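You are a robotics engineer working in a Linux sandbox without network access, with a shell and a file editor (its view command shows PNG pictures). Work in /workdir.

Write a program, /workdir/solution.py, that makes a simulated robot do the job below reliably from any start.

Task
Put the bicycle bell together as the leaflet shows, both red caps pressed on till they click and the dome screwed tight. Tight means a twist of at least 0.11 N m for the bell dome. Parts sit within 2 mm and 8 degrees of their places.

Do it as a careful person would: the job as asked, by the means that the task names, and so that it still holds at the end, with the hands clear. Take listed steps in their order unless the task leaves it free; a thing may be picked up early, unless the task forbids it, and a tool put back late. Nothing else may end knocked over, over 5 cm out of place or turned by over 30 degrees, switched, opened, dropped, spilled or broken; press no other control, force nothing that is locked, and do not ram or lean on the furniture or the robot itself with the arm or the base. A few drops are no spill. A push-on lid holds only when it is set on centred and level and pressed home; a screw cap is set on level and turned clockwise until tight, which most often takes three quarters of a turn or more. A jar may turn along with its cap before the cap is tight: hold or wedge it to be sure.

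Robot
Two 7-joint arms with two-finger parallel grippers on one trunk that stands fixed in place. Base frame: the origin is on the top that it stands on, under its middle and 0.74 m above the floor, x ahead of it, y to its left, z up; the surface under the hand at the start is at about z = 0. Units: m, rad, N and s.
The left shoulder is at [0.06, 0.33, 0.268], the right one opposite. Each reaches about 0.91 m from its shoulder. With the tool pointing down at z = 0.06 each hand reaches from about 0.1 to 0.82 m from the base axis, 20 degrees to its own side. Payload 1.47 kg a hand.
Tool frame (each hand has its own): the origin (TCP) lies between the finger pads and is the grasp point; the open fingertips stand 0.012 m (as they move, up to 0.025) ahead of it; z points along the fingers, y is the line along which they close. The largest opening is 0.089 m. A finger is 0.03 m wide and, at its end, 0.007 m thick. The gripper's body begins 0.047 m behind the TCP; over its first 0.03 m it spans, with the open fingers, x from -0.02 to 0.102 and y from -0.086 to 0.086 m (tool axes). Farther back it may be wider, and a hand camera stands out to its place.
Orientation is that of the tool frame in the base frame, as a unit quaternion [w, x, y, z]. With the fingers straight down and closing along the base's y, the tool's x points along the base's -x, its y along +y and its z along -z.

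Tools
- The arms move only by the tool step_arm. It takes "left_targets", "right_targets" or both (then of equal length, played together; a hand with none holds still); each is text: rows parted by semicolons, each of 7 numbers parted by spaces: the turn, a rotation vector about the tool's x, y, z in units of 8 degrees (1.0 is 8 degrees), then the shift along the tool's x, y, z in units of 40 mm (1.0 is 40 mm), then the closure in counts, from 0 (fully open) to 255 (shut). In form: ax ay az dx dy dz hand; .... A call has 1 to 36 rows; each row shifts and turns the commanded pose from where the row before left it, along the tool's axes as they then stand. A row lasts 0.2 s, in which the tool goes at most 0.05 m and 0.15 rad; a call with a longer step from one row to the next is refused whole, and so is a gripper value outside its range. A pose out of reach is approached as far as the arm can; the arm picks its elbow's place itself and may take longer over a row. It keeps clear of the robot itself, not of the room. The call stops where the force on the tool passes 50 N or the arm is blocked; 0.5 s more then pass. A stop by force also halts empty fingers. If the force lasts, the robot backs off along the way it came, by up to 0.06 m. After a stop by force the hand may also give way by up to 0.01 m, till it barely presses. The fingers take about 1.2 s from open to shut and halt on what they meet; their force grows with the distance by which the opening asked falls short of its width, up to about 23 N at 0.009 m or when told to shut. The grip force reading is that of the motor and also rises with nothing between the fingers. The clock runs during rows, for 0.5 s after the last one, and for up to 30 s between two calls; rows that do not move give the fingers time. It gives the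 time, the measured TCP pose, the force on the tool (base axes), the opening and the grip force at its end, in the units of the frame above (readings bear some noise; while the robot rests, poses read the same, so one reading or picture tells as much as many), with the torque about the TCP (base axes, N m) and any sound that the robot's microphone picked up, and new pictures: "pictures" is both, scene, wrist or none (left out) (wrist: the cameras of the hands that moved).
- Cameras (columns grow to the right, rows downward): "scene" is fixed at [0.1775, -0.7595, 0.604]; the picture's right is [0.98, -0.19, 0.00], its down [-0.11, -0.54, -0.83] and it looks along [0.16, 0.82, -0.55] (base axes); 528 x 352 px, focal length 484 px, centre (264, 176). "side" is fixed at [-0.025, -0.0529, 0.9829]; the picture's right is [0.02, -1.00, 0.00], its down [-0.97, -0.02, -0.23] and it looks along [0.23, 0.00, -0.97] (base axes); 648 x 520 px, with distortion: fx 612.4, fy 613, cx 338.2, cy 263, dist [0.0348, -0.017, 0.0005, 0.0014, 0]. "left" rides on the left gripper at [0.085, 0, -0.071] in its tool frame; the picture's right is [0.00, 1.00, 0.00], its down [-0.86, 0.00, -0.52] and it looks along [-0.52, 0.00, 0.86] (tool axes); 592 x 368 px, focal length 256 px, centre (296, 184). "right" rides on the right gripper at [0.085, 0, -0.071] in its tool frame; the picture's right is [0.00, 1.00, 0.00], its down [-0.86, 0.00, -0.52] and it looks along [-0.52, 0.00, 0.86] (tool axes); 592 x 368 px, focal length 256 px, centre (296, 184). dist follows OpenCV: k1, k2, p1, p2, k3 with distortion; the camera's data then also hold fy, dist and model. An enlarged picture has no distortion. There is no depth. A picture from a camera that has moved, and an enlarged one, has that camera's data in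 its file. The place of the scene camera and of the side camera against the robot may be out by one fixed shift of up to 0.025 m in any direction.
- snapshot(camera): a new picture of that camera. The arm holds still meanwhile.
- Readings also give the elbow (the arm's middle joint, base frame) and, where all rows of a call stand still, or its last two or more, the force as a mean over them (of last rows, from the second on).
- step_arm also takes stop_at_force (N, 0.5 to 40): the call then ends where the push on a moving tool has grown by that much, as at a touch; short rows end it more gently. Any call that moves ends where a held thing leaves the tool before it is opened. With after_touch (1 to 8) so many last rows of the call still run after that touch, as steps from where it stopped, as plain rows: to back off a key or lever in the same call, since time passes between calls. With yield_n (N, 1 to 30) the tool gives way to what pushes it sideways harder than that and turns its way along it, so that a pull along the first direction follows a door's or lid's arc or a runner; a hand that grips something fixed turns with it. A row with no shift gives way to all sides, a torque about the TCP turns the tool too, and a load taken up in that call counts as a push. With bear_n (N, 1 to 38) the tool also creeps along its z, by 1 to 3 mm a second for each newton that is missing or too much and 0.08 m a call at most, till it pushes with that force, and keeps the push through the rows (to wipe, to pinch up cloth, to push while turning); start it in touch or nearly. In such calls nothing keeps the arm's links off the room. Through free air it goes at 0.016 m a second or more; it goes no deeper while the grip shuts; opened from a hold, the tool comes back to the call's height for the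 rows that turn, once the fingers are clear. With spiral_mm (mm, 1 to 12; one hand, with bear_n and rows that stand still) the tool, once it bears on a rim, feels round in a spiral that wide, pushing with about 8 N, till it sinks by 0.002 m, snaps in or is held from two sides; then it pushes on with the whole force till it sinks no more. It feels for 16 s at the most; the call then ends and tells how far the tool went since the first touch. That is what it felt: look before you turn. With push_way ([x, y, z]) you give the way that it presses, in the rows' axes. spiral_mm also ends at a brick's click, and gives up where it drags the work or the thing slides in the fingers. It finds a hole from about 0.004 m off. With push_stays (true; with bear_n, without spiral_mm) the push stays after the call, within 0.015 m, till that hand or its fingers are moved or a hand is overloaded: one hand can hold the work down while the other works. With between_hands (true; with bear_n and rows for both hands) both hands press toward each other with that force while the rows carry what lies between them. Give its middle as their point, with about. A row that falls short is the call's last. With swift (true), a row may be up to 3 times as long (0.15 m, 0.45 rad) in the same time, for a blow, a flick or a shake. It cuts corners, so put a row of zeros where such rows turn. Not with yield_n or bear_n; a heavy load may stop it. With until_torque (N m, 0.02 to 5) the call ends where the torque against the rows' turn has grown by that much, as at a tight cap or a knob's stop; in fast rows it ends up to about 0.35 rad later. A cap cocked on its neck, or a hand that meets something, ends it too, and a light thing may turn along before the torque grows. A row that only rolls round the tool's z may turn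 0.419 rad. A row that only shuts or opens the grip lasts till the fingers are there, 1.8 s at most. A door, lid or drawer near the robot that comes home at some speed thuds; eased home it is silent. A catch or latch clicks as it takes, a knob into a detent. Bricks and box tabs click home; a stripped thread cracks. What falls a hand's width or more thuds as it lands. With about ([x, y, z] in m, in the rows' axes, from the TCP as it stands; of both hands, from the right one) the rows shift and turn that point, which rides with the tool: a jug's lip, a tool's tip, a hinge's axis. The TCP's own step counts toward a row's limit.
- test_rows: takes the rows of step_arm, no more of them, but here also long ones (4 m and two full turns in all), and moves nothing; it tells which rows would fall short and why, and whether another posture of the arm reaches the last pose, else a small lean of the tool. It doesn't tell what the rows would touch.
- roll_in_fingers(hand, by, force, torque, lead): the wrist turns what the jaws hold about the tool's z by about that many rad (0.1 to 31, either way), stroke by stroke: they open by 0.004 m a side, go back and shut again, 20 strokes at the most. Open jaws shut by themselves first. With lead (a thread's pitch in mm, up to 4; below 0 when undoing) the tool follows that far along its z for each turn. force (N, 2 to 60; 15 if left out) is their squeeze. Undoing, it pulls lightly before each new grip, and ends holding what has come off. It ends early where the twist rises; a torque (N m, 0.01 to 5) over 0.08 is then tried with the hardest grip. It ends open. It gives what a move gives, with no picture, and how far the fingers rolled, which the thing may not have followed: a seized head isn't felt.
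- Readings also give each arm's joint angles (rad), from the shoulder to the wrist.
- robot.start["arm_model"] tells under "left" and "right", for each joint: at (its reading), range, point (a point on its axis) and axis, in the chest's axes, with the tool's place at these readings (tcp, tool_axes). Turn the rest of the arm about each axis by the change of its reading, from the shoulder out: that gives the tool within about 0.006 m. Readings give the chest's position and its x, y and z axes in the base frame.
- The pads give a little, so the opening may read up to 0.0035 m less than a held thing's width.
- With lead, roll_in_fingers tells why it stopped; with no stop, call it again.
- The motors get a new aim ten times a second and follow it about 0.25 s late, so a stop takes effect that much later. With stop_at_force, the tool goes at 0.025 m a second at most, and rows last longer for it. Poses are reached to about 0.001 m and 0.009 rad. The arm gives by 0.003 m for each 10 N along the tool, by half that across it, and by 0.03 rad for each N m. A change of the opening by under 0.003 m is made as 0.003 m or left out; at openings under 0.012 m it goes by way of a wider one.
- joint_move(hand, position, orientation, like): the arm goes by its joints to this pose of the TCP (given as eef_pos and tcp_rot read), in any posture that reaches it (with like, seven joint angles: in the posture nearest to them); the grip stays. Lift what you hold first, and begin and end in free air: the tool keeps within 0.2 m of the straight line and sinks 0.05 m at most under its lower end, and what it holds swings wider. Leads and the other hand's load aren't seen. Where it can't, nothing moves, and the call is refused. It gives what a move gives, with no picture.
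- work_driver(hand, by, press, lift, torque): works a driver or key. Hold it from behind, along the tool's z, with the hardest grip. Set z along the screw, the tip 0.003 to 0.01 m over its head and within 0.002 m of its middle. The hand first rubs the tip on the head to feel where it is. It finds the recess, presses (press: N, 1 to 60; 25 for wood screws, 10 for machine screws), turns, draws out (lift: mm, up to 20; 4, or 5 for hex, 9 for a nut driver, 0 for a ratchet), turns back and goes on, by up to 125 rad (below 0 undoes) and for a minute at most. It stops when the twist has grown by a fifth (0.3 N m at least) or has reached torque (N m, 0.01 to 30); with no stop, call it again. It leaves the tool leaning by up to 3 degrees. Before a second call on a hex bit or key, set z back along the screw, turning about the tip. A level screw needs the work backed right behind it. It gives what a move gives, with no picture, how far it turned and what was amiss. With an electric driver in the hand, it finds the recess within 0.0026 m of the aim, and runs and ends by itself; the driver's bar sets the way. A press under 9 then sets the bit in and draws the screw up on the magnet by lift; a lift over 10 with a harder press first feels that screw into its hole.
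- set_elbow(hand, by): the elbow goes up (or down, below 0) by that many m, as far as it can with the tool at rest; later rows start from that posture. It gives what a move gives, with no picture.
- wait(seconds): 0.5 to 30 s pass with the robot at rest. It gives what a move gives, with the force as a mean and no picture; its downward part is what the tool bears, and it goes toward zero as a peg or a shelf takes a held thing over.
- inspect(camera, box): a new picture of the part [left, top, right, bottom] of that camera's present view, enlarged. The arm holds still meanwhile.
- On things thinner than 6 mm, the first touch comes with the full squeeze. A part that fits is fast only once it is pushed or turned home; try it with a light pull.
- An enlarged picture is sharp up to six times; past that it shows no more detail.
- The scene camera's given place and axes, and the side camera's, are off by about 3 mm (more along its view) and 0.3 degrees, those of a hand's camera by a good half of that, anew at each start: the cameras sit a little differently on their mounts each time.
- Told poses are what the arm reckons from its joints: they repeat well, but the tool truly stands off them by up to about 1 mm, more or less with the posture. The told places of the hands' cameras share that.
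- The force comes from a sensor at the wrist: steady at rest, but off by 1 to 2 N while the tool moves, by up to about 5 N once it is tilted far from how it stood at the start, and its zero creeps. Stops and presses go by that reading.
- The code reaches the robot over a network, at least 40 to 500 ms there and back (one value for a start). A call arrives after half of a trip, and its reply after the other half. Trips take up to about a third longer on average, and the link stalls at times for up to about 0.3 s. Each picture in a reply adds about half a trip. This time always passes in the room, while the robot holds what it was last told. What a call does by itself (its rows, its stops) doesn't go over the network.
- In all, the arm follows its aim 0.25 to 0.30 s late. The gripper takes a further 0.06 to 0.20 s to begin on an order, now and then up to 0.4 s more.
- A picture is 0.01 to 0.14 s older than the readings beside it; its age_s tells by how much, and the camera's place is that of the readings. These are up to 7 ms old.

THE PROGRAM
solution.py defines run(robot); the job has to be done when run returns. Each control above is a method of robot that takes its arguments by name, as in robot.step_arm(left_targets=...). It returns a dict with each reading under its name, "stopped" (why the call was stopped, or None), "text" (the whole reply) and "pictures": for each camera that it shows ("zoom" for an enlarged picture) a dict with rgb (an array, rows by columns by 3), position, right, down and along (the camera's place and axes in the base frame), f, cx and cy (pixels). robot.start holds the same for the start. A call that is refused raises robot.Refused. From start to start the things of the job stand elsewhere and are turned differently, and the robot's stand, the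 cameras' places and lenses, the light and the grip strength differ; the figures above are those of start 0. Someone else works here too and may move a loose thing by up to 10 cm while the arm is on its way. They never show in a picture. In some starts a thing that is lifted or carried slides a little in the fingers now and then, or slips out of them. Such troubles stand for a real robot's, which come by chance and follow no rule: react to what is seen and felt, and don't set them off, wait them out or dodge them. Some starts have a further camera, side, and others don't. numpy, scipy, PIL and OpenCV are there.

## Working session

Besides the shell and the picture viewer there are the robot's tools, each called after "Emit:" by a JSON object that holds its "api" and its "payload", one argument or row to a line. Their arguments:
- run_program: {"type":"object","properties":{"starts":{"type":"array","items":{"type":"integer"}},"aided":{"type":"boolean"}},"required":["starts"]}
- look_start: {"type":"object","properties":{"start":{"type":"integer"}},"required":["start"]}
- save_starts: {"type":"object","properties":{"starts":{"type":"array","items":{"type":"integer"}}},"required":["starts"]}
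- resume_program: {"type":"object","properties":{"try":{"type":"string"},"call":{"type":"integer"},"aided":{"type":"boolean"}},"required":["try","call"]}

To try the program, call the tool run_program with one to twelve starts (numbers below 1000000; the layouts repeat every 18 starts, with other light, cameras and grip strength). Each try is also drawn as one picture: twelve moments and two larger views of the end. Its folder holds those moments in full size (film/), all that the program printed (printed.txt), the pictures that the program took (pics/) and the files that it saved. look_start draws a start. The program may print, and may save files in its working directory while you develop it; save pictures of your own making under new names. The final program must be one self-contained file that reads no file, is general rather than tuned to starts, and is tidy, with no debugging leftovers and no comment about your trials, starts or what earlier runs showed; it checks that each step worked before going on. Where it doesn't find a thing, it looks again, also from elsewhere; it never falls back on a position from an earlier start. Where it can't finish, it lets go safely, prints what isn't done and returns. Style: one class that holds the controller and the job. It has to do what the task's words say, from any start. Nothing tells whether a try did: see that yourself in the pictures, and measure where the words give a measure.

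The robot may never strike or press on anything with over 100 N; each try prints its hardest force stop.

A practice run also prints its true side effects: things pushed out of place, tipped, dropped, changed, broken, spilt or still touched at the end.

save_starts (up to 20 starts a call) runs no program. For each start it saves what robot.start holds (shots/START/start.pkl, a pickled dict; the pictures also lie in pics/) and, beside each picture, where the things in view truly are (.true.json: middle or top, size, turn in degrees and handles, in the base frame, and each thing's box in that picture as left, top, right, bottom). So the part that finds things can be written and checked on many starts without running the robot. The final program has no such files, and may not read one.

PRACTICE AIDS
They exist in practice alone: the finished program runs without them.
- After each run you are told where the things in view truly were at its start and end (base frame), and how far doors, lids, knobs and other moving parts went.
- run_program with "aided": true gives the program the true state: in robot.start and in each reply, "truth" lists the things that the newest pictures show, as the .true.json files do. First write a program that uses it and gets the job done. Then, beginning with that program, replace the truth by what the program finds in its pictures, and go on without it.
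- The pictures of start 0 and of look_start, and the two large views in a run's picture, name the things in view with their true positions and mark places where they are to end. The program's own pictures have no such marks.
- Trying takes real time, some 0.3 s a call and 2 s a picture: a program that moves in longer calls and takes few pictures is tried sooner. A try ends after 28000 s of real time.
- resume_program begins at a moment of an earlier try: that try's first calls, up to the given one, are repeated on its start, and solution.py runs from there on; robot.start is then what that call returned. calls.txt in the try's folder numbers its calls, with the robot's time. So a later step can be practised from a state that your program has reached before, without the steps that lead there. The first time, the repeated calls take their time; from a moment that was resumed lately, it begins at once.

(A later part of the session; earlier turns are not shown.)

```bash
cd /workdir; cat src/a_geo.py src/b_vis.py
```

```text
"""Puts the bicycle bell together: lever, gear, rotor, two rings, two caps and the dome.

Lengths are in mm and angles in degrees; a pose is a 4 x 4 matrix. Things are found by colour in
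the hand cameras' pictures and then measured by fitting the edges of their shapes.
"""
from collections import Counter, namedtuple
from contextlib import suppress
from functools import cache
from itertools import product

import cv2
import numpy as np
from scipy.spatial.distance import cdist
from scipy.spatial.transform import Rotation

# ---------------------------------------------------------------------------------- poses


def pose(at=(0, 0, 0), turn=(0, 0, 0)):
    """The pose with this origin and this rotation vector."""
    matrix = np.eye(4)
    matrix[:3, :3] = Rotation.from_rotvec(np.array(turn, float), degrees=True).as_matrix()
    matrix[:3, 3] = at
    return matrix


def shift(x=0.0, y=0.0, z=0.0):
    return pose((x, y, z))


def spin(angle):
    return pose(turn=(0, 0, angle))


def inverse(matrix):
    return np.linalg.inv(matrix)


def carry(matrix, points):
    return np.asarray(points, float) @ matrix[:3, :3].T + matrix[:3, 3]


def turn_of(matrix):
    return Rotation.from_matrix(matrix[:3, :3]).as_rotvec(degrees=True)


def yaw_of(matrix):
    return np.degrees(np.arctan2(matrix[1, 0], matrix[0, 0]))


def tilt_of(matrix):
    return np.degrees(np.arccos(np.clip(matrix[2, 2], -1, 1)))


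def wrap(angle, period=360):
    return (angle + period / 2) % period - period / 2


def unit(vector):
    return vector / np.linalg.norm(vector)


def ways_up(period):
    """Orientations spread evenly over all the ways that a thing with this turn of symmetry can lie."""
    tilts = [pose(turn=np.degrees(np.arccos(height)) * spin(137.5 * index)[:3, 0])
             for index, height in enumerate(np.linspace(1, -1, 130))]
    return [tilt @ spin(angle) for tilt in tilts for angle in range(0, period or 1, 20 if period > 20 else 9)]


def hand_pose(at, facing, pitch=0.0):
    """Fingers down, with the hand's camera on the side that `facing` points to."""
    return pose(at, (0, 0, facing)) @ pose(turn=(180, 0, 0)) @ pose(turn=(0, pitch, 0))


# ---------------------------------------------------------------------------------- shapes
# A shape is a list of pieces. A piece may have "edges" (rows of point and tangent), "planes"
# that bound it and hide what lies behind, and a "cone" or "hull" whose outline depends on the eye.
# A piece that is "under" the rest shows its edges only from the side and from below.


def line(a, b, pitch=0.8):
    a, b = np.array(a, float), np.array(b, float)
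    length = np.linalg.norm(b - a)
    count = max(2, round(length / pitch))
    along = (np.arange(count)[:, None] + 0.5) / count
    return np.hstack([a + along * (b - a), np.tile((b - a) / length, (count, 1))])


def circle(radius, z, at=(0, 0)):
    count = int(np.clip(8 * radius, 12, 100))
    angle = (np.arange(count) + 0.5) * 2 * np.pi / count
    c, s = np.cos(angle), np.sin(angle)
    return np.stack([at[0] + radius * c, at[1] + radius * s, z + 0 * c, -s, c, 0 * c], 1)


def marks(*edges):
    return {"edges": np.vstack(edges)}


def under(piece):
    return {**piece, "under": True}


def rod(radius, z0, z1, show="", at=(0, 0), top=None):
    """An upright cylinder or cone; `show` picks its t(op), b(ottom) and s(ide) edges."""
    top = radius if top is None else top
    taper = (radius - top) / (z1 - z0)
    angle = np.linspace(0, 2 * np.pi, 24, endpoint=False)
    normals = np.stack([np.cos(angle), np.sin(angle), taper + 0 * angle], 1)
    sides = np.column_stack([normals, normals @ [*at, z0] + 0.99 * radius])
    rims = [circle(r, z, at) for r, z, key in ((top, z1, "t"), (radius, z0, "b")) if key in show]
    piece = {"planes": np.vstack([sides, [0, 0, 1, z1], [0, 0, -1, -z0]])}
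    if rims:
        piece["edges"] = np.vstack(rims)
    if "s" in show:
        piece["cone"] = (np.array(at, float), radius, top, z0, z1)
    return piece


def slab(corners, z0, z1, show="", pitch=0.8):
    """An upright prism on a convex, anticlockwise outline."""
    planes, edges = [[0, 0, 1, z1], [0, 0, -1, -z0]], []
    for a, b in zip(corners, [*corners[1:], corners[0]]):
        normal = np.array([b[1] - a[1], a[0] - b[0]]) / np.hypot(b[0] - a[0], b[1] - a[1])
        planes.append([*normal, 0, normal @ a])
        ends = {"t": ((*a, z1), (*b, z1)), "b": ((*a, z0), (*b, z0)), "s": ((*a, z0), (*a, z1))}
        edges += [line(*ends[key], pitch) for key in show]
    return {"planes": np.array(planes), **(marks(*edges) if edges else {})}


def box(x0, x1, y0, y1):
    return [(x0, y0), (x1, y0), (x1, y1), (x0, y1)]


def turned(corners, angle):
    return [tuple(carry(spin(angle), (x, y, 0))[:2]) for x, y in corners]


def cogs(count, root, tip, z):
    """The outline of a gear wheel's teeth."""
    tooth = [(root, -1.03), (tip, -0.58), (tip, 0.58), (root, 1.03), *turned([(root, -1.03)], 360 / count)]
    teeth = [turned(tooth, angle) for angle in np.arange(count) * 360 / count]
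    return marks(*[line((*p, z), (*q, z), 0.9) for corners in teeth for p, q in zip(corners, corners[1:])])


def outline(shape, eye):
    """All edges of a shape as seen from `eye`, both in the shape's own frame."""
    shape = [piece for piece in shape if "under" not in piece or unit(eye)[2] < 0.3]
    edges = [piece["edges"] for piece in shape if "edges" in piece]
    for piece in shape:
        if "cone" in piece:
            at, r0, r1, z0, z1 = piece["cone"]
            x, y, z = eye - [*at, z0]
            spread = np.arccos(np.clip((r0 - (r0 - r1) / (z1 - z0) * z) / np.hypot(x, y), -1, 1))
            for angle in np.arctan2(y, x) + np.array([spread, -spread]):
                way = np.array([np.cos(angle), np.sin(angle)])
                edges.append(line([*(at + r0 * way), z0], [*(at + r1 * way), z1]))
        if "hull" in piece:
            ahead = -unit(eye)
            rays = piece["hull"] - eye
            flat = rays @ np.linalg.svd([ahead])[2][1:].T / (rays @ ahead)[:, None]
            rim = piece["hull"][cv2.convexHull(np.float32(1000 * flat), returnPoints=False)[:, 0]]
            tangents = np.roll(rim, -1, 0) - np.roll(rim, 1, 0)
            edges.append(np.hstack([rim, tangents / np.linalg.norm(tangents, axis=1)[:, None]]))
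    return np.vstack(edges)


def skin(shape):
    """Points all over a shape."""
    return np.vstack([outline(shape, np.array([99.0, 0, 0]))[:, :3], *[piece["hull"] for piece in shape if "hull" in piece]])


def hidden(shape, points, eye):
    """Which points the shape hides from `eye`, all in the shape's own frame."""
    covered = np.zeros(len(points), bool)
    for planes in (piece["planes"] for piece in shape if "planes" in piece):
        rate = (eye - points) @ planes[:, :3].T
        reach = (planes[:, 3] - 0.06 - points @ planes[:, :3].T) / np.where(rate == 0, 1e-9, rate)
        covered |= np.where(rate < 0, reach, 0).max(1) < np.where(rate >= 0, reach, 1).min(1)
    return covered


def tip_reach(width):
    """How far the fingertips stand ahead of the TCP at this opening."""
    return np.sqrt(55 ** 2 - (width / 2 - 9) ** 2) - 30


FINGER_AXES = np.array([[0, 1, 0, 0], [0, 0, 1, 0], [1, 0, 0, 0], [0, 0, 0, 1.0]])


def fingers(width, margin=0.0):
    """Both fingers; FINGER_AXES is this shape's pose in the tool frame."""
    tip, shape = tip_reach(width) + margin, []

    def plate(end, length, half, radius):
        angles = np.radians([0, 45, 90])
        near = [(end - radius + radius * np.sin(a), radius - half - radius * np.cos(a)) for a in angles]
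        return [(end - length, -half), *near, *[(x, -y) for x, y in near[::-1]], (end - length, half)]

    for side in (1, -1):
        face, joint, back, strip = (side * (width / 2 + d) for d in (-margin, 1.9, 7 + margin, 12.5))
        shape += [slab(plate(tip, 38.4, 16 + margin, 2.6), *sorted((joint, back)), "tb", 1.5),
                  slab(plate(tip - 0.5, 36.5, 14.7 + margin, 2.4), *sorted((face, joint)), "b" if side > 0 else "t", 1.5),
                  slab(plate(tip - 8, 42, 7, 6.6), *sorted((back, strip))),
                  slab(box(tip - 70, tip - 44, -16, 16), *sorted((joint, joint + side * 28))),
                  marks(*[line((tip - z, x, a + 0.3 * side), (tip - z, x, b - 0.3 * side), 0.3) for z, x, a, b in
                          ((0.76, 15.24, joint, back), (1.2, 14, face, joint))])]
    return shape


# The stand's origin is the foot of the centre post; the notch for the lever faces its -x.
LEVER_PIN, GEAR_PIN, PEGS = (-20, -2), (0, -14), ((0, 15.5), (0, -15.5))
STAND = [
    rod(28, -1, 0, "b"), marks(circle(28, 4), circle(26.2, 4)),
    rod(4, 0, 3, "ts"), rod(2.5, 3, 29, "s"), rod(2.5, 29, 30, "t", top=1.6),
    rod(2, 0, 8.2, "s", LEVER_PIN), rod(2, 8.2, 9, "t", LEVER_PIN, 1.2),
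    rod(1.55, 0, 8.9, "s", GEAR_PIN), rod(1.55, 8.9, 9.6, "t", GEAR_PIN, 0.77),
    slab(box(-15.8, 15.8, 32.8, 49.6), -63, -7.3, "t", 2), slab(box(-12, 12, -45, 32), -32, -6),
    slab(box(-31.6, 31.6, -61.4, 61.4), -72, -63, "t", 4),
    *[slab([(x + u, y + v) for a in range(0, 360, 60) for u, v in turned([(5.94, 0)], a)], -63, -57.8, "t", 2)
      for x in (-22.9, 22.9) for y in (-52.8, 52.8)]]

# A part's origin is the top of its bore, the dome's the middle of its rim.
LEVER = [rod(4.8, -7, 0, "ts"), marks(circle(2.85, 0)), under(marks(circle(2.85, -7), circle(4.8, -7.1))),
         slab(box(-20.1, -16.5, -7.7, 7.7), -6.2, 6.1, "tbs"), slab(box(-16.5, -4, -3.55, 3.55), -7, -4.7, "tb"),
         slab(turned([(3, -3.1), (18.74, -6.1), (19.3, 0), (18.74, 6.1), (3, 3.1)], -31.35), -7, -4.44, "tb")]
GEAR = [rod(8.6, -5, 0), marks(circle(1.8, 0)),
        *[slab(turned([(8.55, -1.03), (10.3, -0.58), (10.3, 0.58), (8.55, 1.03)], a), -5, 0) for a in range(0, 360, 18)],
        under(marks(*[line((*tip, -5), (*tip, 0)) for a in range(0, 360, 18) for tip in turned([(10.3, 0)], a)])),
        cogs(20, 8.55, 10.3, 0), under(cogs(20, 8.55, 10.3, -5)),
        under(rod(4.3, -9.5, -5, "bs")), under(marks(circle(1.8, -9.5)))]
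ROTOR = [rod(6, -9, 0, "ts"), marks(circle(3.24, 0)), under(marks(circle(2.7, -16))),
         under(rod(4.4, -15.9, -9, "s")), under(cogs(8, 3.5, 5.2, -16)),
         slab(box(-4.95, 4.95, -20.4, 20.4), -8, -5.5, "tb"),
         *[piece for peg in PEGS for piece in (rod(2.5, -5.5, -2.5, "t", peg), rod(1.6, -2.5, 0.9, "s", peg),
                                               rod(1.6, 0.9, 1.5, "t", peg, 1.0))]]
RING = [rod(7, -3, 0, "tbs"), marks(circle(3.83, 0)), under(marks(circle(3.83, -3)))]
CAP = [rod(5, -7, -1, "tbs"), rod(5, -1, 0, "t", top=4), under(marks(circle(1.7, -7)))]
DOME_PROFILE = [(29, 0), (29, 4), (28.8, 8), (28.3, 11), (27.5, 14), (26.4, 16.5), (25, 19), (23.3, 21.2),
                (21.2, 23.2), (18.5, 25), (15, 26.6), (11, 27.8), (6.25, 28.6)]
DOME = [{"hull": np.vstack([circle(r, z)[:, :3] for r, z in DOME_PROFILE])},
        marks(circle(6.25, 30), circle(6.25, 30)), rod(6.25, 28.6, 30, "b"),
        *[rod(r0 - 0.3, z0, z1, top=r1 - 0.3) for (r0, z0), (r1, z1) in zip(DOME_PROFILE[::2], DOME_PROFILE[2::2])]]

# ---------------------------------------------------------------------------------- fitting
# A view holds a picture ("rgb", and smoothed as "soft"), its lens ("f", "centre"), the poses of
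# the "camera" and the "tool", and the "screens": (shape, pose) pairs that stand in the way.


def project(view, points):
    local = carry(inverse(view["camera"]), points)
    return view["centre"] + view["f"] * local[..., :2] / local[..., 2:]


def ground(view, pixels, z):
    """Where the rays through these pixels meet the level plane at height z."""
    flat = (np.asarray(pixels, float) - view["centre"]) / view["f"]
    rays = np.concatenate([flat, np.ones_like(flat[..., :1])], -1) @ view["camera"][:3, :3].T
    eye = view["camera"][:3, 3]
    return eye + rays * (z - eye[2]) / np.minimum(rays[..., 2:], -1e-3)


def slide(view, where, other, axis):
    """The pose slid along its ray from the camera until it is level with the other along this axis."""
    ray = where[:3, 3] - view["camera"][:3, 3]
    return shift(*ray * ((other - where)[:3, 3] @ axis) / (ray @ axis)) @ where


def crisp(view):
    """The view with soft reflections taken out, for the mirror-bright dome."""
    return {**view, "soft": 2 * (view["soft"] - cv2.GaussianBlur(view["soft"], (0, 0), 2))}


def screened(view, points):
    covered = np.zeros(len(points), bool)
    for shape, where in view["screens"]:
        covered |= hidden(shape, carry(inverse(where), points), carry(inverse(where), view["camera"][:3, 3]))
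    return covered


def trace(view, shape, where, whole=False):
    """The shape's visible edge points, their pixels and normals, and how many it could show."""
    eye = view["camera"][:3, 3]
    edges = outline(shape, carry(inverse(where), eye))
    points = carry(where, edges[:, :3])
    pixels = project(view, points)
    tangents = project(view, carry(where, edges[:, :3] + 0.1 * edges[:, 3:])) - pixels
    normals = tangents[:, ::-1] * [-1, 1] / (np.linalg.norm(tangents, axis=1)[:, None] + 1e-9)
    facing = ~hidden(shape, edges[:, :3], carry(inverse(where), eye))
    framed = ((pixels > 4) & (pixels < np.array(view["rgb"].shape[1::-1]) - 4)).all(1)
    seen = facing & (framed | whole) & ~screened(view, points)
    return points[seen], pixels[seen], normals[seen], facing.sum()


def nearest_edges(view, pixels, normals, span):
    """How far along each normal the nearest clear edge lies, and its contrast."""
    steps = np.arange(-span - 1, span + 1.01, 0.5)
    spots = pixels[:, None] + steps[:, None] * normals[:, None] - 0.5
    across = normals[:, None, ::-1] * [-1, 1]
    profile = sum(cv2.remap(view["soft"], np.float32(spots + side * across), None, cv2.INTER_LINEAR,
                            borderMode=cv2.BORDER_REPLICATE) for side in (-1.5, 0, 1.5)) / 3
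    slope = np.linalg.norm(profile[:, 2:] - profile[:, :-2], axis=2)
    peak = (slope[:, 1:-1] >= slope[:, :-2]) & (slope[:, 1:-1] >= slope[:, 2:])
    merit = np.minimum(slope[:, 1:-1], 0.5) * peak * np.exp(-0.5 * (steps[2:-2] / (0.6 * span)) ** 2)
    rows, best = np.arange(len(pixels)), merit.argmax(1)
    before, top, after = (slope[rows, best + k] for k in range(3))
    offsets = steps[best + 2] + 0.25 * (before - after) / np.minimum(before - 2 * top + after, -1e-6)
    return offsets, np.where(merit.max(1) > 0, top, 0)


def fit(views, shape, guess, slack, start=None, spans=(8, 6, 4, 3, 2.5, 2.5)):
    """Refines a pose against the edges in all views. `slack` is how far it may be from `guess`,
    along and about its own axes. Returns it with the share of its edges that every view shows."""
    where, share = guess if start is None else start, 0.0
    stiffness = np.diag(1 / np.array(slack, float) ** 2)
    for span in spans:
        rates, offsets, weights, share = [], [], [], 1.0
        for view in views:
            points, pixels, normals, total = trace(view, view.get("shape", shape), where)
            if len(points) < 10:
                return where, 0.0
            offset, contrast = nearest_edges(view, pixels, normals, span)
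            local = carry(inverse(view["camera"]), points)
            pull = np.column_stack([normals, -(normals * local[:, :2]).sum(1) / local[:, 2]])
            pull = (pull * view["f"] / local[:, 2:]) @ view["camera"][:3, :3].T @ where[:3, :3]
            rates.append(np.hstack([pull, np.radians(np.cross(carry(inverse(where), points), pull))]))
            offsets.append(offset * (contrast > 0))
            weights.append(np.clip(contrast / 0.4 - 0.2, 0, 1) * min(4, 150 / len(points)))
            share = min(share, np.sum((contrast > 0.16) & (np.abs(offset) < 1.3)) / max(len(points), total / 2))
        rates, offsets, weights = np.vstack(rates), np.concatenate(offsets), np.concatenate(weights)
        gap = inverse(where) @ guess
        gap, step = np.r_[gap[:3, 3], turn_of(gap)], np.zeros(6)
        for _ in range(5):
            trust = weights / (1 + ((offsets - rates @ step) / (span / 3.5)) ** 2)
            step = np.linalg.solve(rates.T * trust @ rates + stiffness, rates.T * trust @ offsets + stiffness @ gap)
        where = where @ pose(step[:3], step[3:])
    return where, share


def search(view, shape, guesses, radius, keep=3):
    """Slides each guess over the picture, by up to `radius`, and returns the best placings."""
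    small = cv2.resize(view["soft"], None, fx=0.5, fy=0.5, interpolation=cv2.INTER_AREA)
    gx, gy = (cv2.Sobel(small, cv2.CV_32F, *order) / 8 for order in ((1, 0), (0, 1)))
    power = (gx * gx + gy * gy).sum(2) + 0.06
    field = np.dstack([(gx * gx - gy * gy).sum(2) / power, 2 * (gx * gy).sum(2) / power])
    field = cv2.GaussianBlur(field, (0, 0), 0.8)
    found = []
    for guess in guesses:
        points, pixels, normals, _ = trace(view, shape, guess, whole=True)
        if len(points) < 10:
            continue
        depth = carry(inverse(view["camera"]), points)[:, 2].mean()
        reach = int(radius * view["f"] / depth / 2) + 1
        size = 2 * reach + 1
        padded = np.pad(field, ((size, size), (size, size), (0, 0)))
        score = np.zeros((size, size), np.float32)
        for (u, v), (nx, ny) in zip((pixels // 2).astype(int) + reach + 1, normals):
            if 0 <= u <= padded.shape[1] - size and 0 <= v <= padded.shape[0] - size:
                score += padded[v:v + size, u:u + size] @ np.float32([nx * nx - ny * ny, 2 * nx * ny])
        v, u = np.unravel_index(score.argmax(), score.shape)
        move = view["camera"][:3, :3] @ [u - reach, v - reach, 0] * 2 * depth / view["f"]
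        found.append((score.max() / len(points) ** 0.7, shift(*move) @ guess))
    return [where for _, where in sorted(found, key=lambda entry: -entry[0])[:keep]]


def sight(view, shape, guesses, radius, slack):
    """The best fit in one view, from guesses that may be up to `radius` off."""
    fits = [fit([view], shape, start, slack) for start in search(view, shape, guesses, radius)]
    return max(fits, key=lambda result: result[1], default=(guesses[0], 0.0))


def cross_sight(views, shape, guesses, radius, slack):
    """The fit in the second of two views, slid along its ray to where the first view's ray crosses."""
    (first, first_share), (where, share) = (sight(view, shape, guesses, radius, slack) for view in views)
    rays = np.array([fitted[:3, 3] - view["camera"][:3, 3] for fitted, view in zip((first, where), views)])
    rays /= np.linalg.norm(rays, axis=1)[:, None]
    gap = (first - where)[:3, 3]
    slides = np.linalg.solve(rays @ rays.T + 0.003 * np.eye(2), rays @ gap)
    if first_share < 0.5 or np.linalg.norm(gap - slides @ rays) > 1.5:
        return where, min(share, first_share, 0.4)
    return shift(*slides[1] * rays[1]) @ where, share


def support(view, shape, where):
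    """The share of a shape's edges that a view shows, in the direction in which it shows fewest."""
    _, pixels, normals, _ = trace(view, shape, where)
    offset, contrast = nearest_edges(view, pixels, normals, 2.5)
    weights = (normals @ np.array([spin(angle)[:2, 0] for angle in range(0, 180, 15)]).T) ** 4
    return np.min(((contrast > 0.16) & (np.abs(offset) < 1.3)) @ weights / weights.sum(0))


def fullest(views, shape, starts, slack):
    """The distinct good fits from these starts, those that explain most of the views first."""
    fits = [fit(views, shape, start, slack, spans=(12, 9, 6, 4, 3, 2.5, 2.5)) for start in starts]
    fits.sort(key=lambda result: -result[1] ** 3 * sum(len(trace(view, shape, result[0])[0]) for view in views))
    distinct = []
    for where, share in fits:
        if (share > 0.55 and all(np.abs(where - other)[:3, :3].max() > 0.2 for other in distinct)
                and min(support(view, shape, where) for view in views) > 0.35):
            distinct.append(where)
    return distinct
```

```bash
cd /workdir; cat src/b_wsee.py src/b_xkin.py src/c_arm.py
```

```text
# ---------------------------------------------------------------------------------- colours
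GRID = 1.5


def ramp(values, low, high):
    return np.clip((values - low) / (high - low), 0, 1)


def colours(view, table):
    """How much each pixel looks like each kind of thing, given the table top's colour."""
    red, green, blue = np.moveaxis(np.log((cv2.GaussianBlur(np.float32(view["rgb"]), (0, 0), 0.6) + 4) / table), 2, 0)
    warm, cool = red - green, blue - green
    grey = ramp(cool, 0.08, 0.18) * ramp(warm, -0.42, -0.32)
    return {"stand": ramp(-warm, 0.33, 0.45), "paper": grey * ramp(green, -0.1, 0.1),
            "lever": ramp(cv2.medianBlur(np.uint8(np.clip(60 * green + 150, 0, 255)), 41) / 60 - 2.5 - green, 0.4, 0.8)
            * ramp(warm, -0.33, -0.25), "gear": grey * ramp(green, 0.15, 0.4),
            "rotor": ramp(-cool, 0.28, 0.45), "ring": ramp(-cool, 0.06, 0.16) * ramp(-warm, -0.1, 0),
            "cap": ramp(warm, 0.15, 0.35), "dome": grey * ramp(green, -0.7, -0.3)}


def plan_view(view, image, z):
    """The image laid flat on the plane at height z, and the place of each of its cells."""
    xs, ys = np.arange(-20, 620, GRID), view["camera"][1, 3] + np.arange(-450, 450, GRID)
    cells = np.stack([*np.meshgrid(xs, ys, indexing="ij"), np.full((len(xs), len(ys)), z)], -1)
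    pixels = np.float32(project(view, cells) - 0.5)
    pixels[carry(inverse(view["camera"]), cells)[..., 2] < 20] = -9
    return cv2.remap(np.float32(image), pixels, None, cv2.INTER_LINEAR), cells


def patches(view, likeness, z, inner, outer):
    """Places where the likeness fills a disc of the inner radius and ends within the outer, with their scores."""
    flat, cells = plan_view(view, likeness, z)
    steps = GRID * np.arange(-int((outer + 8) / GRID), int((outer + 8) / GRID) + 1)
    radius = np.hypot(*np.meshgrid(steps, steps))
    core, rim = radius <= inner, (radius >= outer) & (radius <= outer + 8)
    score = cv2.filter2D(flat, -1, np.float32(core / core.sum() - 1.5 * rim / rim.sum()))
    found = []
    while score.max() > 0.05 and len(found) < 40:
        best = np.unravel_index(score.argmax(), score.shape)
        found.append((score[best], cells[best]))
        score[np.linalg.norm(cells - cells[best], axis=2) < outer] = 0
    return found


def paper_edge(view, likeness):
    """Points along the near, lower edges of the leaflets that stand on the table."""
    flat, cells = plan_view(view, likeness, 0)
    solid = cv2.morphologyEx(np.uint8(flat > 0.5), cv2.MORPH_CLOSE, np.ones((3, 3), np.uint8))
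    count, labels, stats, _ = cv2.connectedComponentsWithStats(solid)
    far = stats[:, cv2.CC_STAT_TOP] * GRID > 300
    sheets = (far & (stats[:, cv2.CC_STAT_AREA] * GRID ** 2 > 5000))[labels]
    columns = np.flatnonzero(sheets.any(0))[::4]
    return cells[sheets.argmax(0)[columns], columns, :2]


def bare_table(view, table):
    """Places round which the table top is seen to be clear."""
    flat, cells = plan_view(view, cv2.GaussianBlur(np.float32(view["rgb"]), (0, 0), 1.5), 0)
    flat = np.log((flat + 4) / table)
    plain = np.abs(flat - flat[..., 1:2]).max(2) < 0.15
    plain &= np.abs(flat - cv2.GaussianBlur(flat, (0, 0), 7))[..., 1] < 0.13
    clear = cv2.distanceTransform(np.uint8(np.pad(plain, 1)), cv2.DIST_L2, 3)[1:-1, 1:-1] * GRID > 55
    return cells[::14, ::14][clear[::14, ::14], :2]


def table_ends(view):
    """How far to either side the table top is seen to go on, judged by its colour under the hand."""
    flat, cells = plan_view(view, cv2.GaussianBlur(np.float32(view["rgb"]), (0, 0), 1.5), 0)
    flat, ys = flat[(cells[:, 0, 0] > 60) & (cells[:, 0, 0] < 400)], cells[0, :, 1]
    hue = np.log((flat[..., ::2] + 4) / (flat[..., 1:2] + 4))
    usual = np.median(hue[:, np.abs(ys - ys.mean()) < 150].reshape(-1, 2), 0)
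    ys = ys[(np.abs(hue - usual).max(2) < 0.1).mean(0) > 0.25]
    return [ys.min(), ys.max()] if len(ys) else []


# ---------------------------------------------------------------------------------- arm and hand
HANDS = ("left", "right")
SIDE = {"left": 1, "right": -1}
WRISTS = (0, 150, -150)
OPEN = 88.9


def arm_chain(arm, angles):
    """The tool's pose at these joint angles, and a point and the axis of every joint."""
    link, points, axes = shift(*arm["chest"]), [], []
    for point, axis, change in zip(arm["point"], arm["axis"], angles - arm["at"]):
        points.append(carry(link, point))
        axes.append(link[:3, :3] @ axis)
        joint = np.eye(4)
        joint[:3, :3] = cv2.Rodrigues(axis * np.radians(change))[0]
        joint[:3, 3] = point - joint[:3, :3] @ point
        link = link @ joint
    return link @ arm["tool"], np.array(points), np.array(axes)


def joint_angles(arm, goal, wrist):
    """Joint angles that reach the goal with the forearm rolled by `wrist`, or None.
    Unrolled, the wrist lies between shoulder and hand; rolled over, the hand gets nearer the base."""
    x, y = goal[:2, 3] - arm["point"][0, :2]
    bearing, sense = np.degrees(np.arctan2(y, x)), np.sign(arm["axis"][0, 2])
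    twist = sense * (bearing - yaw_of(goal))
    angles = np.array([sense * bearing, -20, 0, 130, 0, 70, twist], float)
    if wrist:
        angles += [0.4 * wrist, -10, -0.4 * wrist, 20, wrist, -120, 180]
    free = [0, 1, 2, 3, 5, 6]
    for _ in range(40):
        tool, points, axes = arm_chain(arm, angles)
        error = np.r_[goal[:3, 3] - tool[:3, 3], 4 * turn_of(goal @ inverse(tool))]
        if np.linalg.norm(error) < 0.3:
            angles[[0, 2, 6]] = wrap(angles[[0, 2, 6]])
            return angles if np.all((angles > arm["range"][:, 0]) & (angles < arm["range"][:, 1])) else None
        rates = np.hstack([np.radians(np.cross(axes, tool[:3, 3] - points)), 4 * axes])[free]
        step = np.linalg.solve(rates @ rates.T + 0.02 * np.eye(6), rates @ error)
        angles[free] += step / max(1, np.abs(step).max() / 20)
    return None


def strain(arm, angles):
    """How awkward a posture is for its joints."""
    margins = np.minimum(angles - arm["range"][:, 0], arm["range"][:, 1] - angles)
    nearness = np.clip(1 - margins / [30, 20, 20, 8, 10, 10, 45], 0, 1)
    return 4 * np.sum(nearness ** 2) + max(0, abs(angles[2]) - 70) / 10 + abs(angles[6]) / 300 + 0.5 * bool(angles[4])


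def lifted(tool, height):
    """The tool's pose raised as steeply as its fingers can slide off what lies between them."""
    return shift(*height * unit(np.array([0, 0, 1]) - tool[2, 1] * tool[:3, 1])) @ tool


def lowest(where, points):
    return carry(where, points)[:, 2].min()


@cache
def hand_cloud(width):
    """Points on the underside of fingers, gripper body and camera, in the tool frame."""
    def sheet(x0, x1, y0, y1, z):
        xs, ys = np.linspace(x0, x1, int((x1 - x0) / 8) + 2), np.linspace(y0, y1, int((y1 - y0) / 8) + 2)
        return [(x, side * y, z) for x in xs for y in ys for side in (1, -1)]
    tip, inner = tip_reach(width), width / 2
    return np.array(sheet(-16, 16, inner, inner + 7, tip) + sheet(-8, 8, inner, inner + 13, tip - 8)
                    + sheet(-20, 20, inner, inner + 28, tip - 40) + sheet(-22, 22, 0, inner + 42, -47)
                    + sheet(20, 104, 0, 18, -50) + sheet(-55, 40, 0, 50, -75))


# ---------------------------------------------------------------------------------- the job
TRAVEL, ROLL_HEIGHT = 190, 290  # heights for moves in free air
TABLE_DEPTH, BOARD_TOP = 650, 8.7

# Something to keep clear of: an upright box with rounded corners, or without its halves a cylinder.
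Post = namedtuple("Post", "x y radius top half_x half_y turn", defaults=(0, 0, 0))
TRUNK_POSTS = [Post(0, 0, 48, 55), Post(48, 0, 25, 112), Post(-10, 0, 22, 900)]
STAND_POSTS = [Post(0, 0, 29, 1), Post(0, 41.2, 0, -7, 16, 8.5), Post(0, -6, 0, -6, 12, 39),
               Post(0, 0, 0, -63, 32, 61.5), *[Post(x, y, 6, -58) for x in (-23, 23) for y in (-53, 53)]]

# rest: height of the origin on its board or the table; patch: radii of its colour patch;
# period: its turn of symmetry; width, opening: jaws on it and round it; tips: where the
# fingertips hold it, above its origin; entry: how far it slides down its pin.
Kind = namedtuple("Kind", "shape rest patch period width opening tips entry")
KINDS = {"stand": Kind(STAND, 72, (40, 72), 360, 0, 0, 0, 0),
         "lever": Kind(LEVER, 27, (15, 25), 360, 4, 12.6, -1.5, 9),
         "gear": Kind(GEAR, 29.5, (8, 14), 18, 18.4, 28, -4.3, 9.6),
         "rotor": Kind(ROTOR, 36.5, (12, 23), 180, 12, 21, -8.3, 27),
         "ring": Kind(RING, 25, (7, 11), 0, 14, 22, -5.5, 7),
         "cap": Kind(CAP, 27, (5, 10), 0, 10, 18, -6, 4),
         "dome": Kind(DOME, 0, (21, 33), 0, 57, 68, 3, 24)}
SKINS = {name: skin(kind.shape) for name, kind in KINDS.items()}
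PARTS = [name for name in KINDS if name != "stand"]

# The boards that the parts come on: two kinds that stand in line along each, and its half width.
BOARDS = (("rotor", "gear", 45), ("cap", "ring", 52))

# The leaflet's steps, each with the part's seat on the stand; the dome's is the start of its thread.
STEPS = [("lever", shift(*LEVER_PIN, 7) @ spin(-10)), ("gear", shift(*GEAR_PIN, 9.5)), ("rotor", shift(z=19.5)),
         *[("ring", shift(*peg, 17)) for peg in PEGS], *[("cap", shift(*peg, 24)) for peg in PEGS],
         ("dome", shift(z=9))]
THREAD = 3.2  # how far the dome goes down its thread
TIGHT = 0.18  # N m
PRESS = 41  # the hardest push on a cap, in N

# grip: the tool's pose in the frame of the part, once that is turned by `turn` about its own axis;
# direct: whether the part goes straight to its seat, or is first set down to be taken anew.
Plan = namedtuple("Plan", "cost hand wrist turn grip width opening direct")
# where: the part's pose in the tool frame.
Held = namedtuple("Held", "name where plan")


class Hitch(Exception):
    """A step did not work out, but may be tried again."""


class DeadEnd(Exception):
    """The job cannot be finished."""


class BellAssembly:
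    """Controller of both arms and their cameras, and the job itself."""

    def __init__(self, robot):
        self.robot, self.state = robot, robot.start
        self.hand = "left"
        self.aim = {hand: self.tool(hand) for hand in HANDS}
        self.closure = dict.fromkeys(HANDS, 0)
        self.arms = {hand: self.read_arm(hand) for hand in HANDS}
        self.told_mount = {hand: inverse(self.tool(hand)) @ self.told_camera(robot.start["pictures"][hand])
                           for hand in HANDS}
        self.mount = dict(self.told_mount)
        self.calibrated = set()
        self.known = {name: [] for name in KINDS}
        self.table = [-500, 500]
        self.table_colour = None
        self.paper, self.bare = np.zeros((0, 2)), np.zeros((0, 2))
        self.pins, self.boards = [], []
        self.fitted = []
        self.held, self.last_seen, self.letdowns = None, None, []
        self.sounds = ""
        self.setbacks = Counter()

    # ------------------------------------------------------------------------------ readings

    def call(self, control, **arguments):
        """Calls one of the robot's controls and notes any sound that comes with the reply."""
        reply = getattr(self.robot, control)(**arguments)
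        self.sounds += " ".join(row for row in reply["text"].splitlines() if "heard" in row)
        return reply

    def read_arm(self, hand):
        model = self.robot.start["arm_model"][hand]
        axes = np.array(model["axis"])
        turn = Rotation.from_matrix(np.array(model["tool_axes"]).T).as_rotvec(degrees=True)
        return {"at": np.degrees(model["at"]), "range": np.degrees(model["range"]),
                "point": 1000 * np.array(model["point"]), "axis": axes / np.linalg.norm(axes, axis=1)[:, None],
                "tool": pose(1000 * np.array(model["tcp"]), turn),
                "chest": 1000 * np.array(self.robot.start["chest position"])}

    def tool(self, hand=None):
        w, x, y, z = self.state[f"{hand or self.hand}_tcp_rot"]
        return pose(1000 * np.array(self.state[f"{hand or self.hand}_eef_pos"]),
                    Rotation.from_quat([x, y, z, w]).as_rotvec(degrees=True))

    def width(self):
        return 1000 * self.state[f"{self.hand}_grip_width"]

    def force(self):
        return np.array(self.state[f"{self.hand}_force"])

    def twist(self):
        return self.state[f"{self.hand}_torque"][2]

    def angles(self):
        return np.degrees(self.state[f"{self.hand}_joint angles"])

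    def wrist(self):
        return min(WRISTS, key=lambda wrist: abs(wrist - self.angles()[4]))

    @staticmethod
    def told_camera(picture):
        axes = Rotation.from_matrix(np.array([picture[key] for key in ("right", "down", "along")]).T)
        return pose(1000 * np.array(picture["position"]), axes.as_rotvec(degrees=True))

    def look(self, at=None, size=None):
        """A view through the working hand's camera, enlarged to show `size` mm around `at`."""
        whole = self.robot.start["pictures"][self.hand]
        if at is None:
            picture = self.call("snapshot", camera=self.hand)["pictures"][self.hand]
        else:
            frame = np.array(whole["rgb"].shape[1::-1])
            x, y, depth = carry(inverse(self.tool() @ self.mount[self.hand]), at)
            half = frame / 2 * np.clip(size * whole["f"] / depth / frame[1], 1 / 6, 1)
            middle = np.clip([whole["cx"], whole["cy"]] + whole["f"] * np.array([x, y]) / depth, half, frame - half)
            window = [round(v) for v in (*(middle - half), *(middle + half))]
            picture = self.call("inspect", camera=self.hand, box=window)["pictures"]["zoom"]
        tool = self.told_camera(picture) @ inverse(self.told_mount[self.hand])
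        rgb = np.asarray(picture["rgb"])
        return {"rgb": rgb, "soft": cv2.GaussianBlur(np.sqrt(np.float32(rgb) + 4), (0, 0), 1),
                "f": picture["f"], "centre": np.array([picture["cx"], picture["cy"]]),
                "camera": tool @ self.mount[self.hand], "tool": tool,
                "screens": [(fingers(self.width(), 0.3), tool @ FINGER_AXES)]}

    # ------------------------------------------------------------------------------ room to move

    def paper_gap(self, points, radius=0):
        """How far balls round the points stay in front of the leaflets, which lean away from the robot."""
        beside = np.abs(points[:, 1:2] - self.paper[:, 1]) < radius + 15
        return np.min(self.paper[:, 0] + 0.4 * points[:, 2:] - points[:, :1] - radius, where=beside, initial=999)

    def built(self):
        """The stand and the parts on it, as (name, pose) pairs."""
        return [(name, stand @ seat) for stand in self.known["stand"] for name, seat in [("stand", np.eye(4)), *self.fitted]]

    def posts(self):
        """All that is known to stand on the table."""
        posts = TRUNK_POSTS + self.boards + [Post(*self.arms[hand]["point"][0, :2], 62, 330) for hand in HANDS]
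        for stand in self.known["stand"]:
            posts += [Post(*carry(stand, (x, y, 0))[:2], radius, stand[2, 3] + top, half_x, half_y, yaw_of(stand))
                      for x, y, radius, top, half_x, half_y, _ in STAND_POSTS]
        for name in PARTS:
            posts += [Post(*where[:2, 3], KINDS[name].patch[1] - 3, where[2, 3] + (30 if name == "dome" else 6))
                      for where in self.known[name]]
        return posts

    def clearance(self, tool, width, own_pin=None):
        """The least gap between the hand at this pose and the things on the table."""
        x, y, radius, top, half_x, half_y, turn = np.array(self.posts() + [pin for pin in self.pins if pin != own_pin]).T
        points = carry(tool, hand_cloud(width))
        local = (points[:, :1] - x + 1j * (points[:, 1:2] - y)) * np.exp(-1j * np.radians(turn))
        beside = np.hypot(np.maximum(abs(local.real) - half_x, 0), np.maximum(abs(local.imag) - half_y, 0)) - radius
        gap = min(np.maximum(beside, points[:, 2:] - top).min(), self.paper_gap(points))
        for name, where in self.built():
            spots = carry(where, SKINS[name][::5])
            gap = min(gap, np.maximum(cdist(points[:, :2], spots[:, :2]) - 3.5, points[:, 2:] - spots[:, 2]).min())
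        return gap

    def room(self, hand, angles):
        """How far the arm stays clear of the table, of the leaflets and of any wall at the table's ends."""
        tool, joints, _ = arm_chain(self.arms[hand], angles)
        x, y, _ = np.vstack([joints[3:], carry(tool, [(0, 0, 0), (70, 0, -70)])]).T
        walls = min(y.min() - min(self.table), max(self.table) - y.max(), TABLE_DEPTH - x.max()) - 90
        return min(walls, joints[3:, 2].min() - 75, self.paper_gap(np.vstack([joints[5], carry(tool, (0, 0, -150))]), 50))

    def effort(self, hand, goal, wrist):
        """How awkward a pose is for a hand: for its joints, its elbow, and for nearness to the shoulders."""
        angles = joint_angles(self.arms[hand], goal, wrist)
        room = -1 if angles is None else self.room(hand, angles)
        if room < 0:
            return np.inf
        flange_and_camera = carry(goal, [(0, 0, -200), (100, 0, -70)])[:, :2]
        crowding = 0
        for side in HANDS:
            needed = (215, 160) if side != hand else (150 if wrist > 0 else 195, 135)
            distances = np.linalg.norm(flange_and_camera - self.arms[side]["point"][0, :2], axis=1)
            crowding += np.maximum(needed - distances, 0).sum()
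        return strain(self.arms[hand], angles) + crowding / 8 + max(0, 50 - room) / 25

    # ------------------------------------------------------------------------------ motion

    def path(self, goals, pace):
        """Poses that lead from the commanded one straight from goal to goal, `pace` mm at a time,
        in steps that the arm takes without rounding them."""
        path = [self.aim[self.hand]]
        for start, goal in zip([path[0], *goals], goals):
            way = inverse(start) @ goal
            count = int(max(1, np.ceil(np.linalg.norm(way[:3, 3]) / pace), np.ceil(np.linalg.norm(turn_of(way)) / 8)))
            for part in np.arange(1, count + 1) / count:
                step = inverse(path[-1]) @ start @ pose(part * way[:3, 3], part * turn_of(way))
                path.append(path[-1] @ pose(step[:3, 3].round(1), np.degrees(np.radians(turn_of(step)).round(3))))
        return path

    def targets(self, path):
        steps = [inverse(before) @ after for before, after in zip(path, path[1:])]
        rows = [" ".join(f"{v:.5f}" for v in (*turn_of(step) / 8, *step[:3, 3] / 40)) for step in steps]
        return {f"{self.hand}_targets": "; ".join(f"{row} {self.closure[self.hand]}" for row in rows)}

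    def in_reach(self, *goals):
        return "fall short" not in self.call("test_rows", **self.targets(self.path(goals, 1000)[:37]))["text"]

    def move(self, *goals, pace=30, width=None, rest=0, **options):
        """Moves the working hand straight through the goals; tells whether it got there unhindered."""
        if width is not None:
            self.closure[self.hand] = int(np.clip(round(255 * (1 - width / OPEN)), 0, 255))
        path = self.path(goals or [self.aim[self.hand]], pace)
        path += [path[-1]] * rest
        for first in range(0, len(path) - 1, 36):
            stretch = path[first:first + 37]
            self.state = self.call("step_arm", **self.targets(stretch), **options)
            if not self.arrive(stretch):
                return False
        return True

    def arrive(self, path):
        """Whether the last call got to the end of its path; notes the pose that later rows start from."""
        finished = not self.state["stopped"] and "out of reach" not in self.state["text"]
        self.aim[self.hand] = path[-1] if finished else self.tool()
        if self.held and "left the tool" in self.state["text"]:
            name, self.held, self.last_seen = self.held.name, None, self.tool()[:3, 3]
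            raise Hitch(f"the {name} has slipped out of the fingers")
        if "on the row's line" in self.state["text"]:
            way = (path[-1] - path[0])[:3, 3]
            self.aim[self.hand] = shift(*way * (way @ (self.tool() - path[-1])[:3, 3]) / (way @ way + 1e-9)) @ path[-1]
        return finished and np.linalg.norm((self.tool() - path[-1])[:3, 3]) < 4 + 0.4 * np.linalg.norm(self.force())

    def rise(self, height=TRAVEL, ahead=-np.inf):
        """Draws the hand up to at least this height, and at least so far ahead of the trunk."""
        x, _, z = self.aim[self.hand][:3, 3]
        if height > z + 1 or ahead > x + 1:
            self.move(shift(max(0, ahead - x), 0, max(0, height - z)) @ self.aim[self.hand])

    def joint_move(self, *route):
        """Goes through these postures in free air if there is room all the way; tells whether it got there."""
        legs = zip([self.angles(), *route], route)
        room = [self.room(self.hand, angles) for leg in legs for angles in np.linspace(*leg, 6)]
        if min(room) < min(0, room[0]):
            return False
        for angles in route:
            goal = arm_chain(self.arms[self.hand], angles)[0]
            x, y, z, w = Rotation.from_matrix(goal[:3, :3]).as_quat().tolist()
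            try:
                self.state = self.call("joint_move", hand=self.hand, position=(goal[:3, 3] / 1000).tolist(),
                                       orientation=[w, x, y, z], like=np.radians(angles).tolist())
            except self.robot.Refused:
                return False
            if not self.arrive([goal]):
                return False
        return True

    def roll_over(self, wrist):
        """Rolls the forearm to this posture, high over the table and in steps that keep the swing known."""
        for x, y in ((330, 250), (330, 120), (330, 380), (400, 150), (400, 300), (380, 30)):
            station = (x, y * SIDE[self.hand], ROLL_HEIGHT)
            ends = [joint_angles(self.arms[self.hand], hand_pose(station, 180 * bool(roll)), roll)
                    for roll in (self.wrist(), wrist)]
            if all(end is not None for end in ends) and self.joint_move(*np.linspace(*ends, 4)):
                return True
        return False

    def swing(self, goal, wrist=0):
        """Carries the hand through free air to above the goal, or to a roomier pose near that."""
        goal = shift(z=max(0, TRAVEL - goal[2, 3])) @ goal
        self.rise(140)
        self.rise(TRAVEL, ahead=170)
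        for roll in (0, wrist):
            if self.wrist() not in (wrist, roll) and not self.roll_over(roll):
                return False
        for start in ((TRAVEL, 170), (TRAVEL + 60, 260)):
            self.rise(*start)
            for ahead, above in ((0, 0), (0, 60), (50, 30), (100, 50), (50, 100), (150, 100)):
                gate = shift(ahead, 0, above) @ goal
                if (self.effort(self.hand, gate, wrist) < 4 + ahead / 50
                        and self.joint_move(joint_angles(self.arms[self.hand], gate, wrist))):
                    return True
        return False

    def park(self):
        """Puts the working hand high on its own side, clear of the work and of the other arm."""
        return self.swing(hand_pose((300, 370 * SIDE[self.hand], 520), 0))

    def use(self, hand):
        if hand != self.hand:
            if not self.park():
                raise Hitch(f"the {self.hand} hand cannot get out of the way")
            self.hand = hand
        if hand not in self.calibrated:
            self.calibrate()

    def outlooks(self, high, near, target, wrist, width):
        """Poses round `high` that show the target clear of the fingers and from another angle than `near`."""
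        def ray(tool):
            way = target - (tool @ self.mount[self.hand])[:3, 3]
            return way / np.linalg.norm(way)

        found = []
        for x, y in product((-70, -45, -20, 20), (0, 60, -60)):
            outlook = shift(*(spin(yaw_of(high))[:3, :2] @ (x, y))) @ high
            _, down, along = ray(outlook) @ (outlook @ self.mount[self.hand])[:3, :3]
            parallax = np.degrees(np.arccos(min(1, ray(outlook) @ ray(near))))
            if -0.56 < down / along < 0.1 * bool(y) and self.clearance(outlook, width) > 10:
                found.append((max(0, 28 - parallax) / 6 + abs(y) / 120 + self.effort(self.hand, outlook, wrist), outlook))
        return [outlook for cost, outlook in sorted(found, key=lambda entry: entry[0]) if cost < np.inf]

    def hover(self, goal, wrist, lift, target, size, width=None):
        """Brings the hand to `lift` over the goal, with one view of the target from high up and
        another from there. Returns both views and the way back, or None if there is no way."""
        high, near = lifted(goal, max(95, 145 - goal[2, 3])), lifted(goal, lift)
        outlooks = self.outlooks(high, near, target, wrist, width or self.width())
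        if not (outlooks and self.swing(outlooks[0], wrist)):
            return None
        for outlook in outlooks[:3]:
            way = [outlook, lifted(near, 45), near]
            if self.in_reach(*way, goal):
                if not self.move(outlook, width=width):
                    return None
                first = self.look(target, size)
                if not self.move(*way[1:], pace=20, rest=1):
                    return None
                return [first, self.look(target, size)], way[::-1]
        return None
```

```bash
cd /workdir; cat src/d_find.py
```

```text
    # ------------------------------------------------------------------------------ finding

    def calibrate(self):
        """Finds how the camera truly sits on the hand from pictures of its own fingers."""
        for y in (0, 150, -150):
            self.swing(hand_pose((340, SIDE[self.hand] * (200 + y), 340), 0, 12))
            views = []
            for width in (60, 24):
                self.move(width=width)
                view = self.look(carry(self.tool(), (0, 0, 8)), 55)
                views.append({**view, "screens": [], "shape": fingers(self.width()),
                              "camera": self.told_mount[self.hand]})
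            start = search(views[1], views[1]["shape"], [FINGER_AXES], 6)[0]
            where, share = max((fit(views, None, FINGER_AXES, (2, 2, 2, 0.2, 0.2, 0.05), start @ shift(x=along),
                                    (12, 10, 8, 6, 4, 3, 2.5, 2.5)) for along in (-3, 0, 3)),
                               key=lambda result: result[1])
            if share > 0.55:
                self.mount[self.hand] = FINGER_AXES @ inverse(where) @ self.told_mount[self.hand]
                self.calibrated.add(self.hand)
                return
        raise Hitch(f"the {self.hand} camera does not show its fingers")

    def assembly(self):
        return [(KINDS[name].shape, where) for name, where in self.built()]

    @staticmethod
    def identify(name, view, place):
        """Fits a kind of thing that stands upright near a place, turned any way."""
        kind = KINDS[name]
        upright, radius = shift(place[0], place[1], kind.rest), 12 + kind.patch[1] / 2
        if name == "dome":
            leaning = [upright @ shift(z=6) @ spin(a) @ pose(turn=(14, 0, 0)) @ spin(-a) for a in range(0, 360, 45)]
            return sight(crisp(view), DOME, [upright, *leaning], radius, (5, 5, 2, 4, 4, 0.1))
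        guesses = [upright @ spin(angle) for angle in range(0, kind.period or 1, 6 if name == "gear" else 9)]
        return sight(view, kind.shape, guesses, radius, (5, 5, 1.5, 0.3, 0.3, 10 if kind.period else 0.1))

    def overview(self, y, x=340, facing=0):
        """Looks over the table from one station, or from as near to it as the hand gets.
        Returns the view and what its pixels look like."""
        self.use("left")
        self.rise(140)
        self.move(width=0)
        y = np.clip(y, -320, max(self.table) - 180)
        if not self.swing(hand_pose((x, y, 320), facing, 12)):
            self.swing(hand_pose((300, y, 320), 0, 12))
        view = self.look()
        view["screens"] = [(fingers(0, 1), view["tool"] @ FINGER_AXES)]
        if facing == 0:
            self.table_colour = np.median(np.float32(view["rgb"][60:230]).reshape(-1, 3), 0) + 4
        likeness = colours(view, self.table_colour)
        self.bare = np.vstack([self.bare, bare_table(view, self.table_colour)])
        if facing == 0:
            self.paper = np.vstack([self.paper[np.abs(self.paper[:, 1] - y) > 150], paper_edge(view, likeness["paper"])])
        return view, likeness

    def candidates(self, name, view, likeness, near, z=20):
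        """Places at this height that may hold a thing of this kind, the best and those nearest to `near` first."""
        found = patches(view, likeness[name], z, *KINDS[name].patch)
        found.sort(key=lambda entry: (1 + np.sum((entry[1] - near)[:2] ** 2) / 150 ** 2) / entry[0])
        view = {**view, "screens": view["screens"] + self.assembly()}
        return [place for _, place in found
                if place[0] > 30 and not screened(view, [place])[0] and self.paper_gap(place[None]) > 0]

    def is_taken(self, place, names):
        return any(np.linalg.norm(where[:2, 3] - place[:2]) < KINDS[name].patch[1] + 4
                   for name in names for where in self.known[name])

    def close_look(self, name, place, margin=0):
        view = self.look(place + (0, 0, 25 * (name == "stand")), 2.6 * KINDS[name].patch[1] + 20 + margin)
        return {**view, "screens": view["screens"] + self.assembly()}

    def scan(self, y, wanted):
        """Takes a close look at whatever may be wanted of the things in view from one station."""
        view, likeness = self.overview(y)
        for name, count in wanted.items():
            near = self.known["stand"][0][:3, 3] if self.known["stand"] else (240, y, 0)
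            misses = 0
            for place in self.candidates(name, view, likeness, near):
                if len(self.known[name]) < count and misses < 4 and not self.is_taken(place, PARTS):
                    where, share = self.identify(name, self.close_look(name, place), place)
                    if share > 0.62:
                        self.known[name].append(where)
                    else:
                        misses += 1

    def survey(self):
        """Goes from station to station until the stand and all parts are known, and notes their boards."""
        def missing():
            wanted = Counter(["stand", *[name for name, _ in reversed(STEPS)]])
            return {name: count for name, count in wanted.items() if len(self.known[name]) < count}

        for y in (200, -60, 330, -300, 80, 450):
            if not self.known["stand"]:
                self.scan(y, missing())
        if not self.known["stand"]:
            raise DeadEnd("the bell's stand is not to be seen")
        for offset in (-120, 120, 0, -270, 270, -190, 190):
            if missing():
                self.scan(self.known["stand"][0][1, 3] + offset, missing())
        self.pins = [Post(*where[:2, 3], *((16, 20) if name == "lever" else (4, 28)))
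                     for name in PARTS if name != "dome" for where in self.known[name]]
        for first, second, half in BOARDS:
            if self.known[first] and self.known[second]:
                start, middle = (np.mean(self.known[name], 0)[:2, 3] for name in (first, second))
                x, y = unit(middle - start)
                self.boards.append(Post(*middle + (14 * x, 14 * y), 1, 6, 90, half, np.degrees(np.arctan2(y, x))))

    def settle(self, name, view, where):
        """A part's pose slid along its ray from the camera onto the table or a board, if it is about that low."""
        height = lowest(where, SKINS[name]) - self.known["stand"][0][2, 3] + KINDS["stand"].rest
        gap = height - BOARD_TOP * (height > BOARD_TOP / 2)
        return slide(view, where, shift(z=-gap) @ where, (0, 0, 1)) if height < BOARD_TOP + 3 else where

    def examine(self, name, place):
        """The pose of a part that may lie any way up near a place, from two views; None if it is not there."""
        kind, station = KINDS[name], self.aim[self.hand]
        middle = (SKINS[name].min(0) + SKINS[name].max(0)) / 2
        prepare = crisp if name == "dome" else dict
        slack = (10, 10, 10, 15, 15, 15 if kind.period else 0.1)
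        first = prepare(self.close_look(name, place))
        guesses = [shift(*place) @ way_up @ shift(*-middle) for way_up in ways_up(kind.period)]
        fits = fullest([first], kind.shape, search(first, kind.shape, guesses, 10, 120), slack)[:12]
        beyond = 100 * np.sign(carry(inverse(station), place)[1])
        for aside in (station @ shift(y=-beyond), station @ shift(y=beyond)):
            if fits and self.effort(self.hand, aside, 0) < 10 and self.in_reach(aside) and self.move(aside):
                views = [prepare(self.close_look(name, fits[0][:3, 3], 25)), first]
                crossed = [cross_sight(views, kind.shape, [where], 20, slack)[0] for where in fits]
                for where in fullest(views, kind.shape, crossed, slack):
                    alike = name == "ring" and tilt_of(where) > 90
                    return self.settle(name, first, where @ pose(2 * middle, (180, 0, 0)) if alike else where)
        return None

    def is_new(self, name, place):
        """Whether a place holds no known part of this kind, nor has been tried in vain several times."""
        fitted = [where[:2, 3] for other, where in self.built() if other == name]
        tried = np.linalg.norm(np.reshape(self.letdowns + 4 * fitted, (-1, 2)) - place[:2], axis=1) < 8
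        return tried.sum() < 4 and not self.is_taken(place, [name])

    def find(self, name, near):
        """Looks from several sides for one more part of this kind, on the table and on the bell."""
        x, y, stand = np.clip(near[0], 230, 340), near[1], self.known["stand"][0][:3, 3]
        for station in ((y + 90,), (y - 90,), (y, x, -90), (y, x, 90), (y + 250,), (y - 250,), (y + 450,), (y - 450,)):
            view, likeness = self.overview(*station)
            on_bell = [place for place in self.candidates(name, view, likeness, stand, stand[2] + 25)
                       if np.hypot(*(place - stand)[:2]) < 40 and self.is_new(name, place)]
            on_table = [place for place in self.candidates(name, view, likeness, near) if self.is_new(name, place)]
            for place in on_table[:2] + on_bell[:1] + on_table[2:4]:
                where = self.examine(name, place)
                if where is not None and self.is_new(name, where[:3, 3]):
                    self.known[name].insert(0, where)
                    return
        raise DeadEnd(f"the {name} is not to be seen where a hand can get at it")
```

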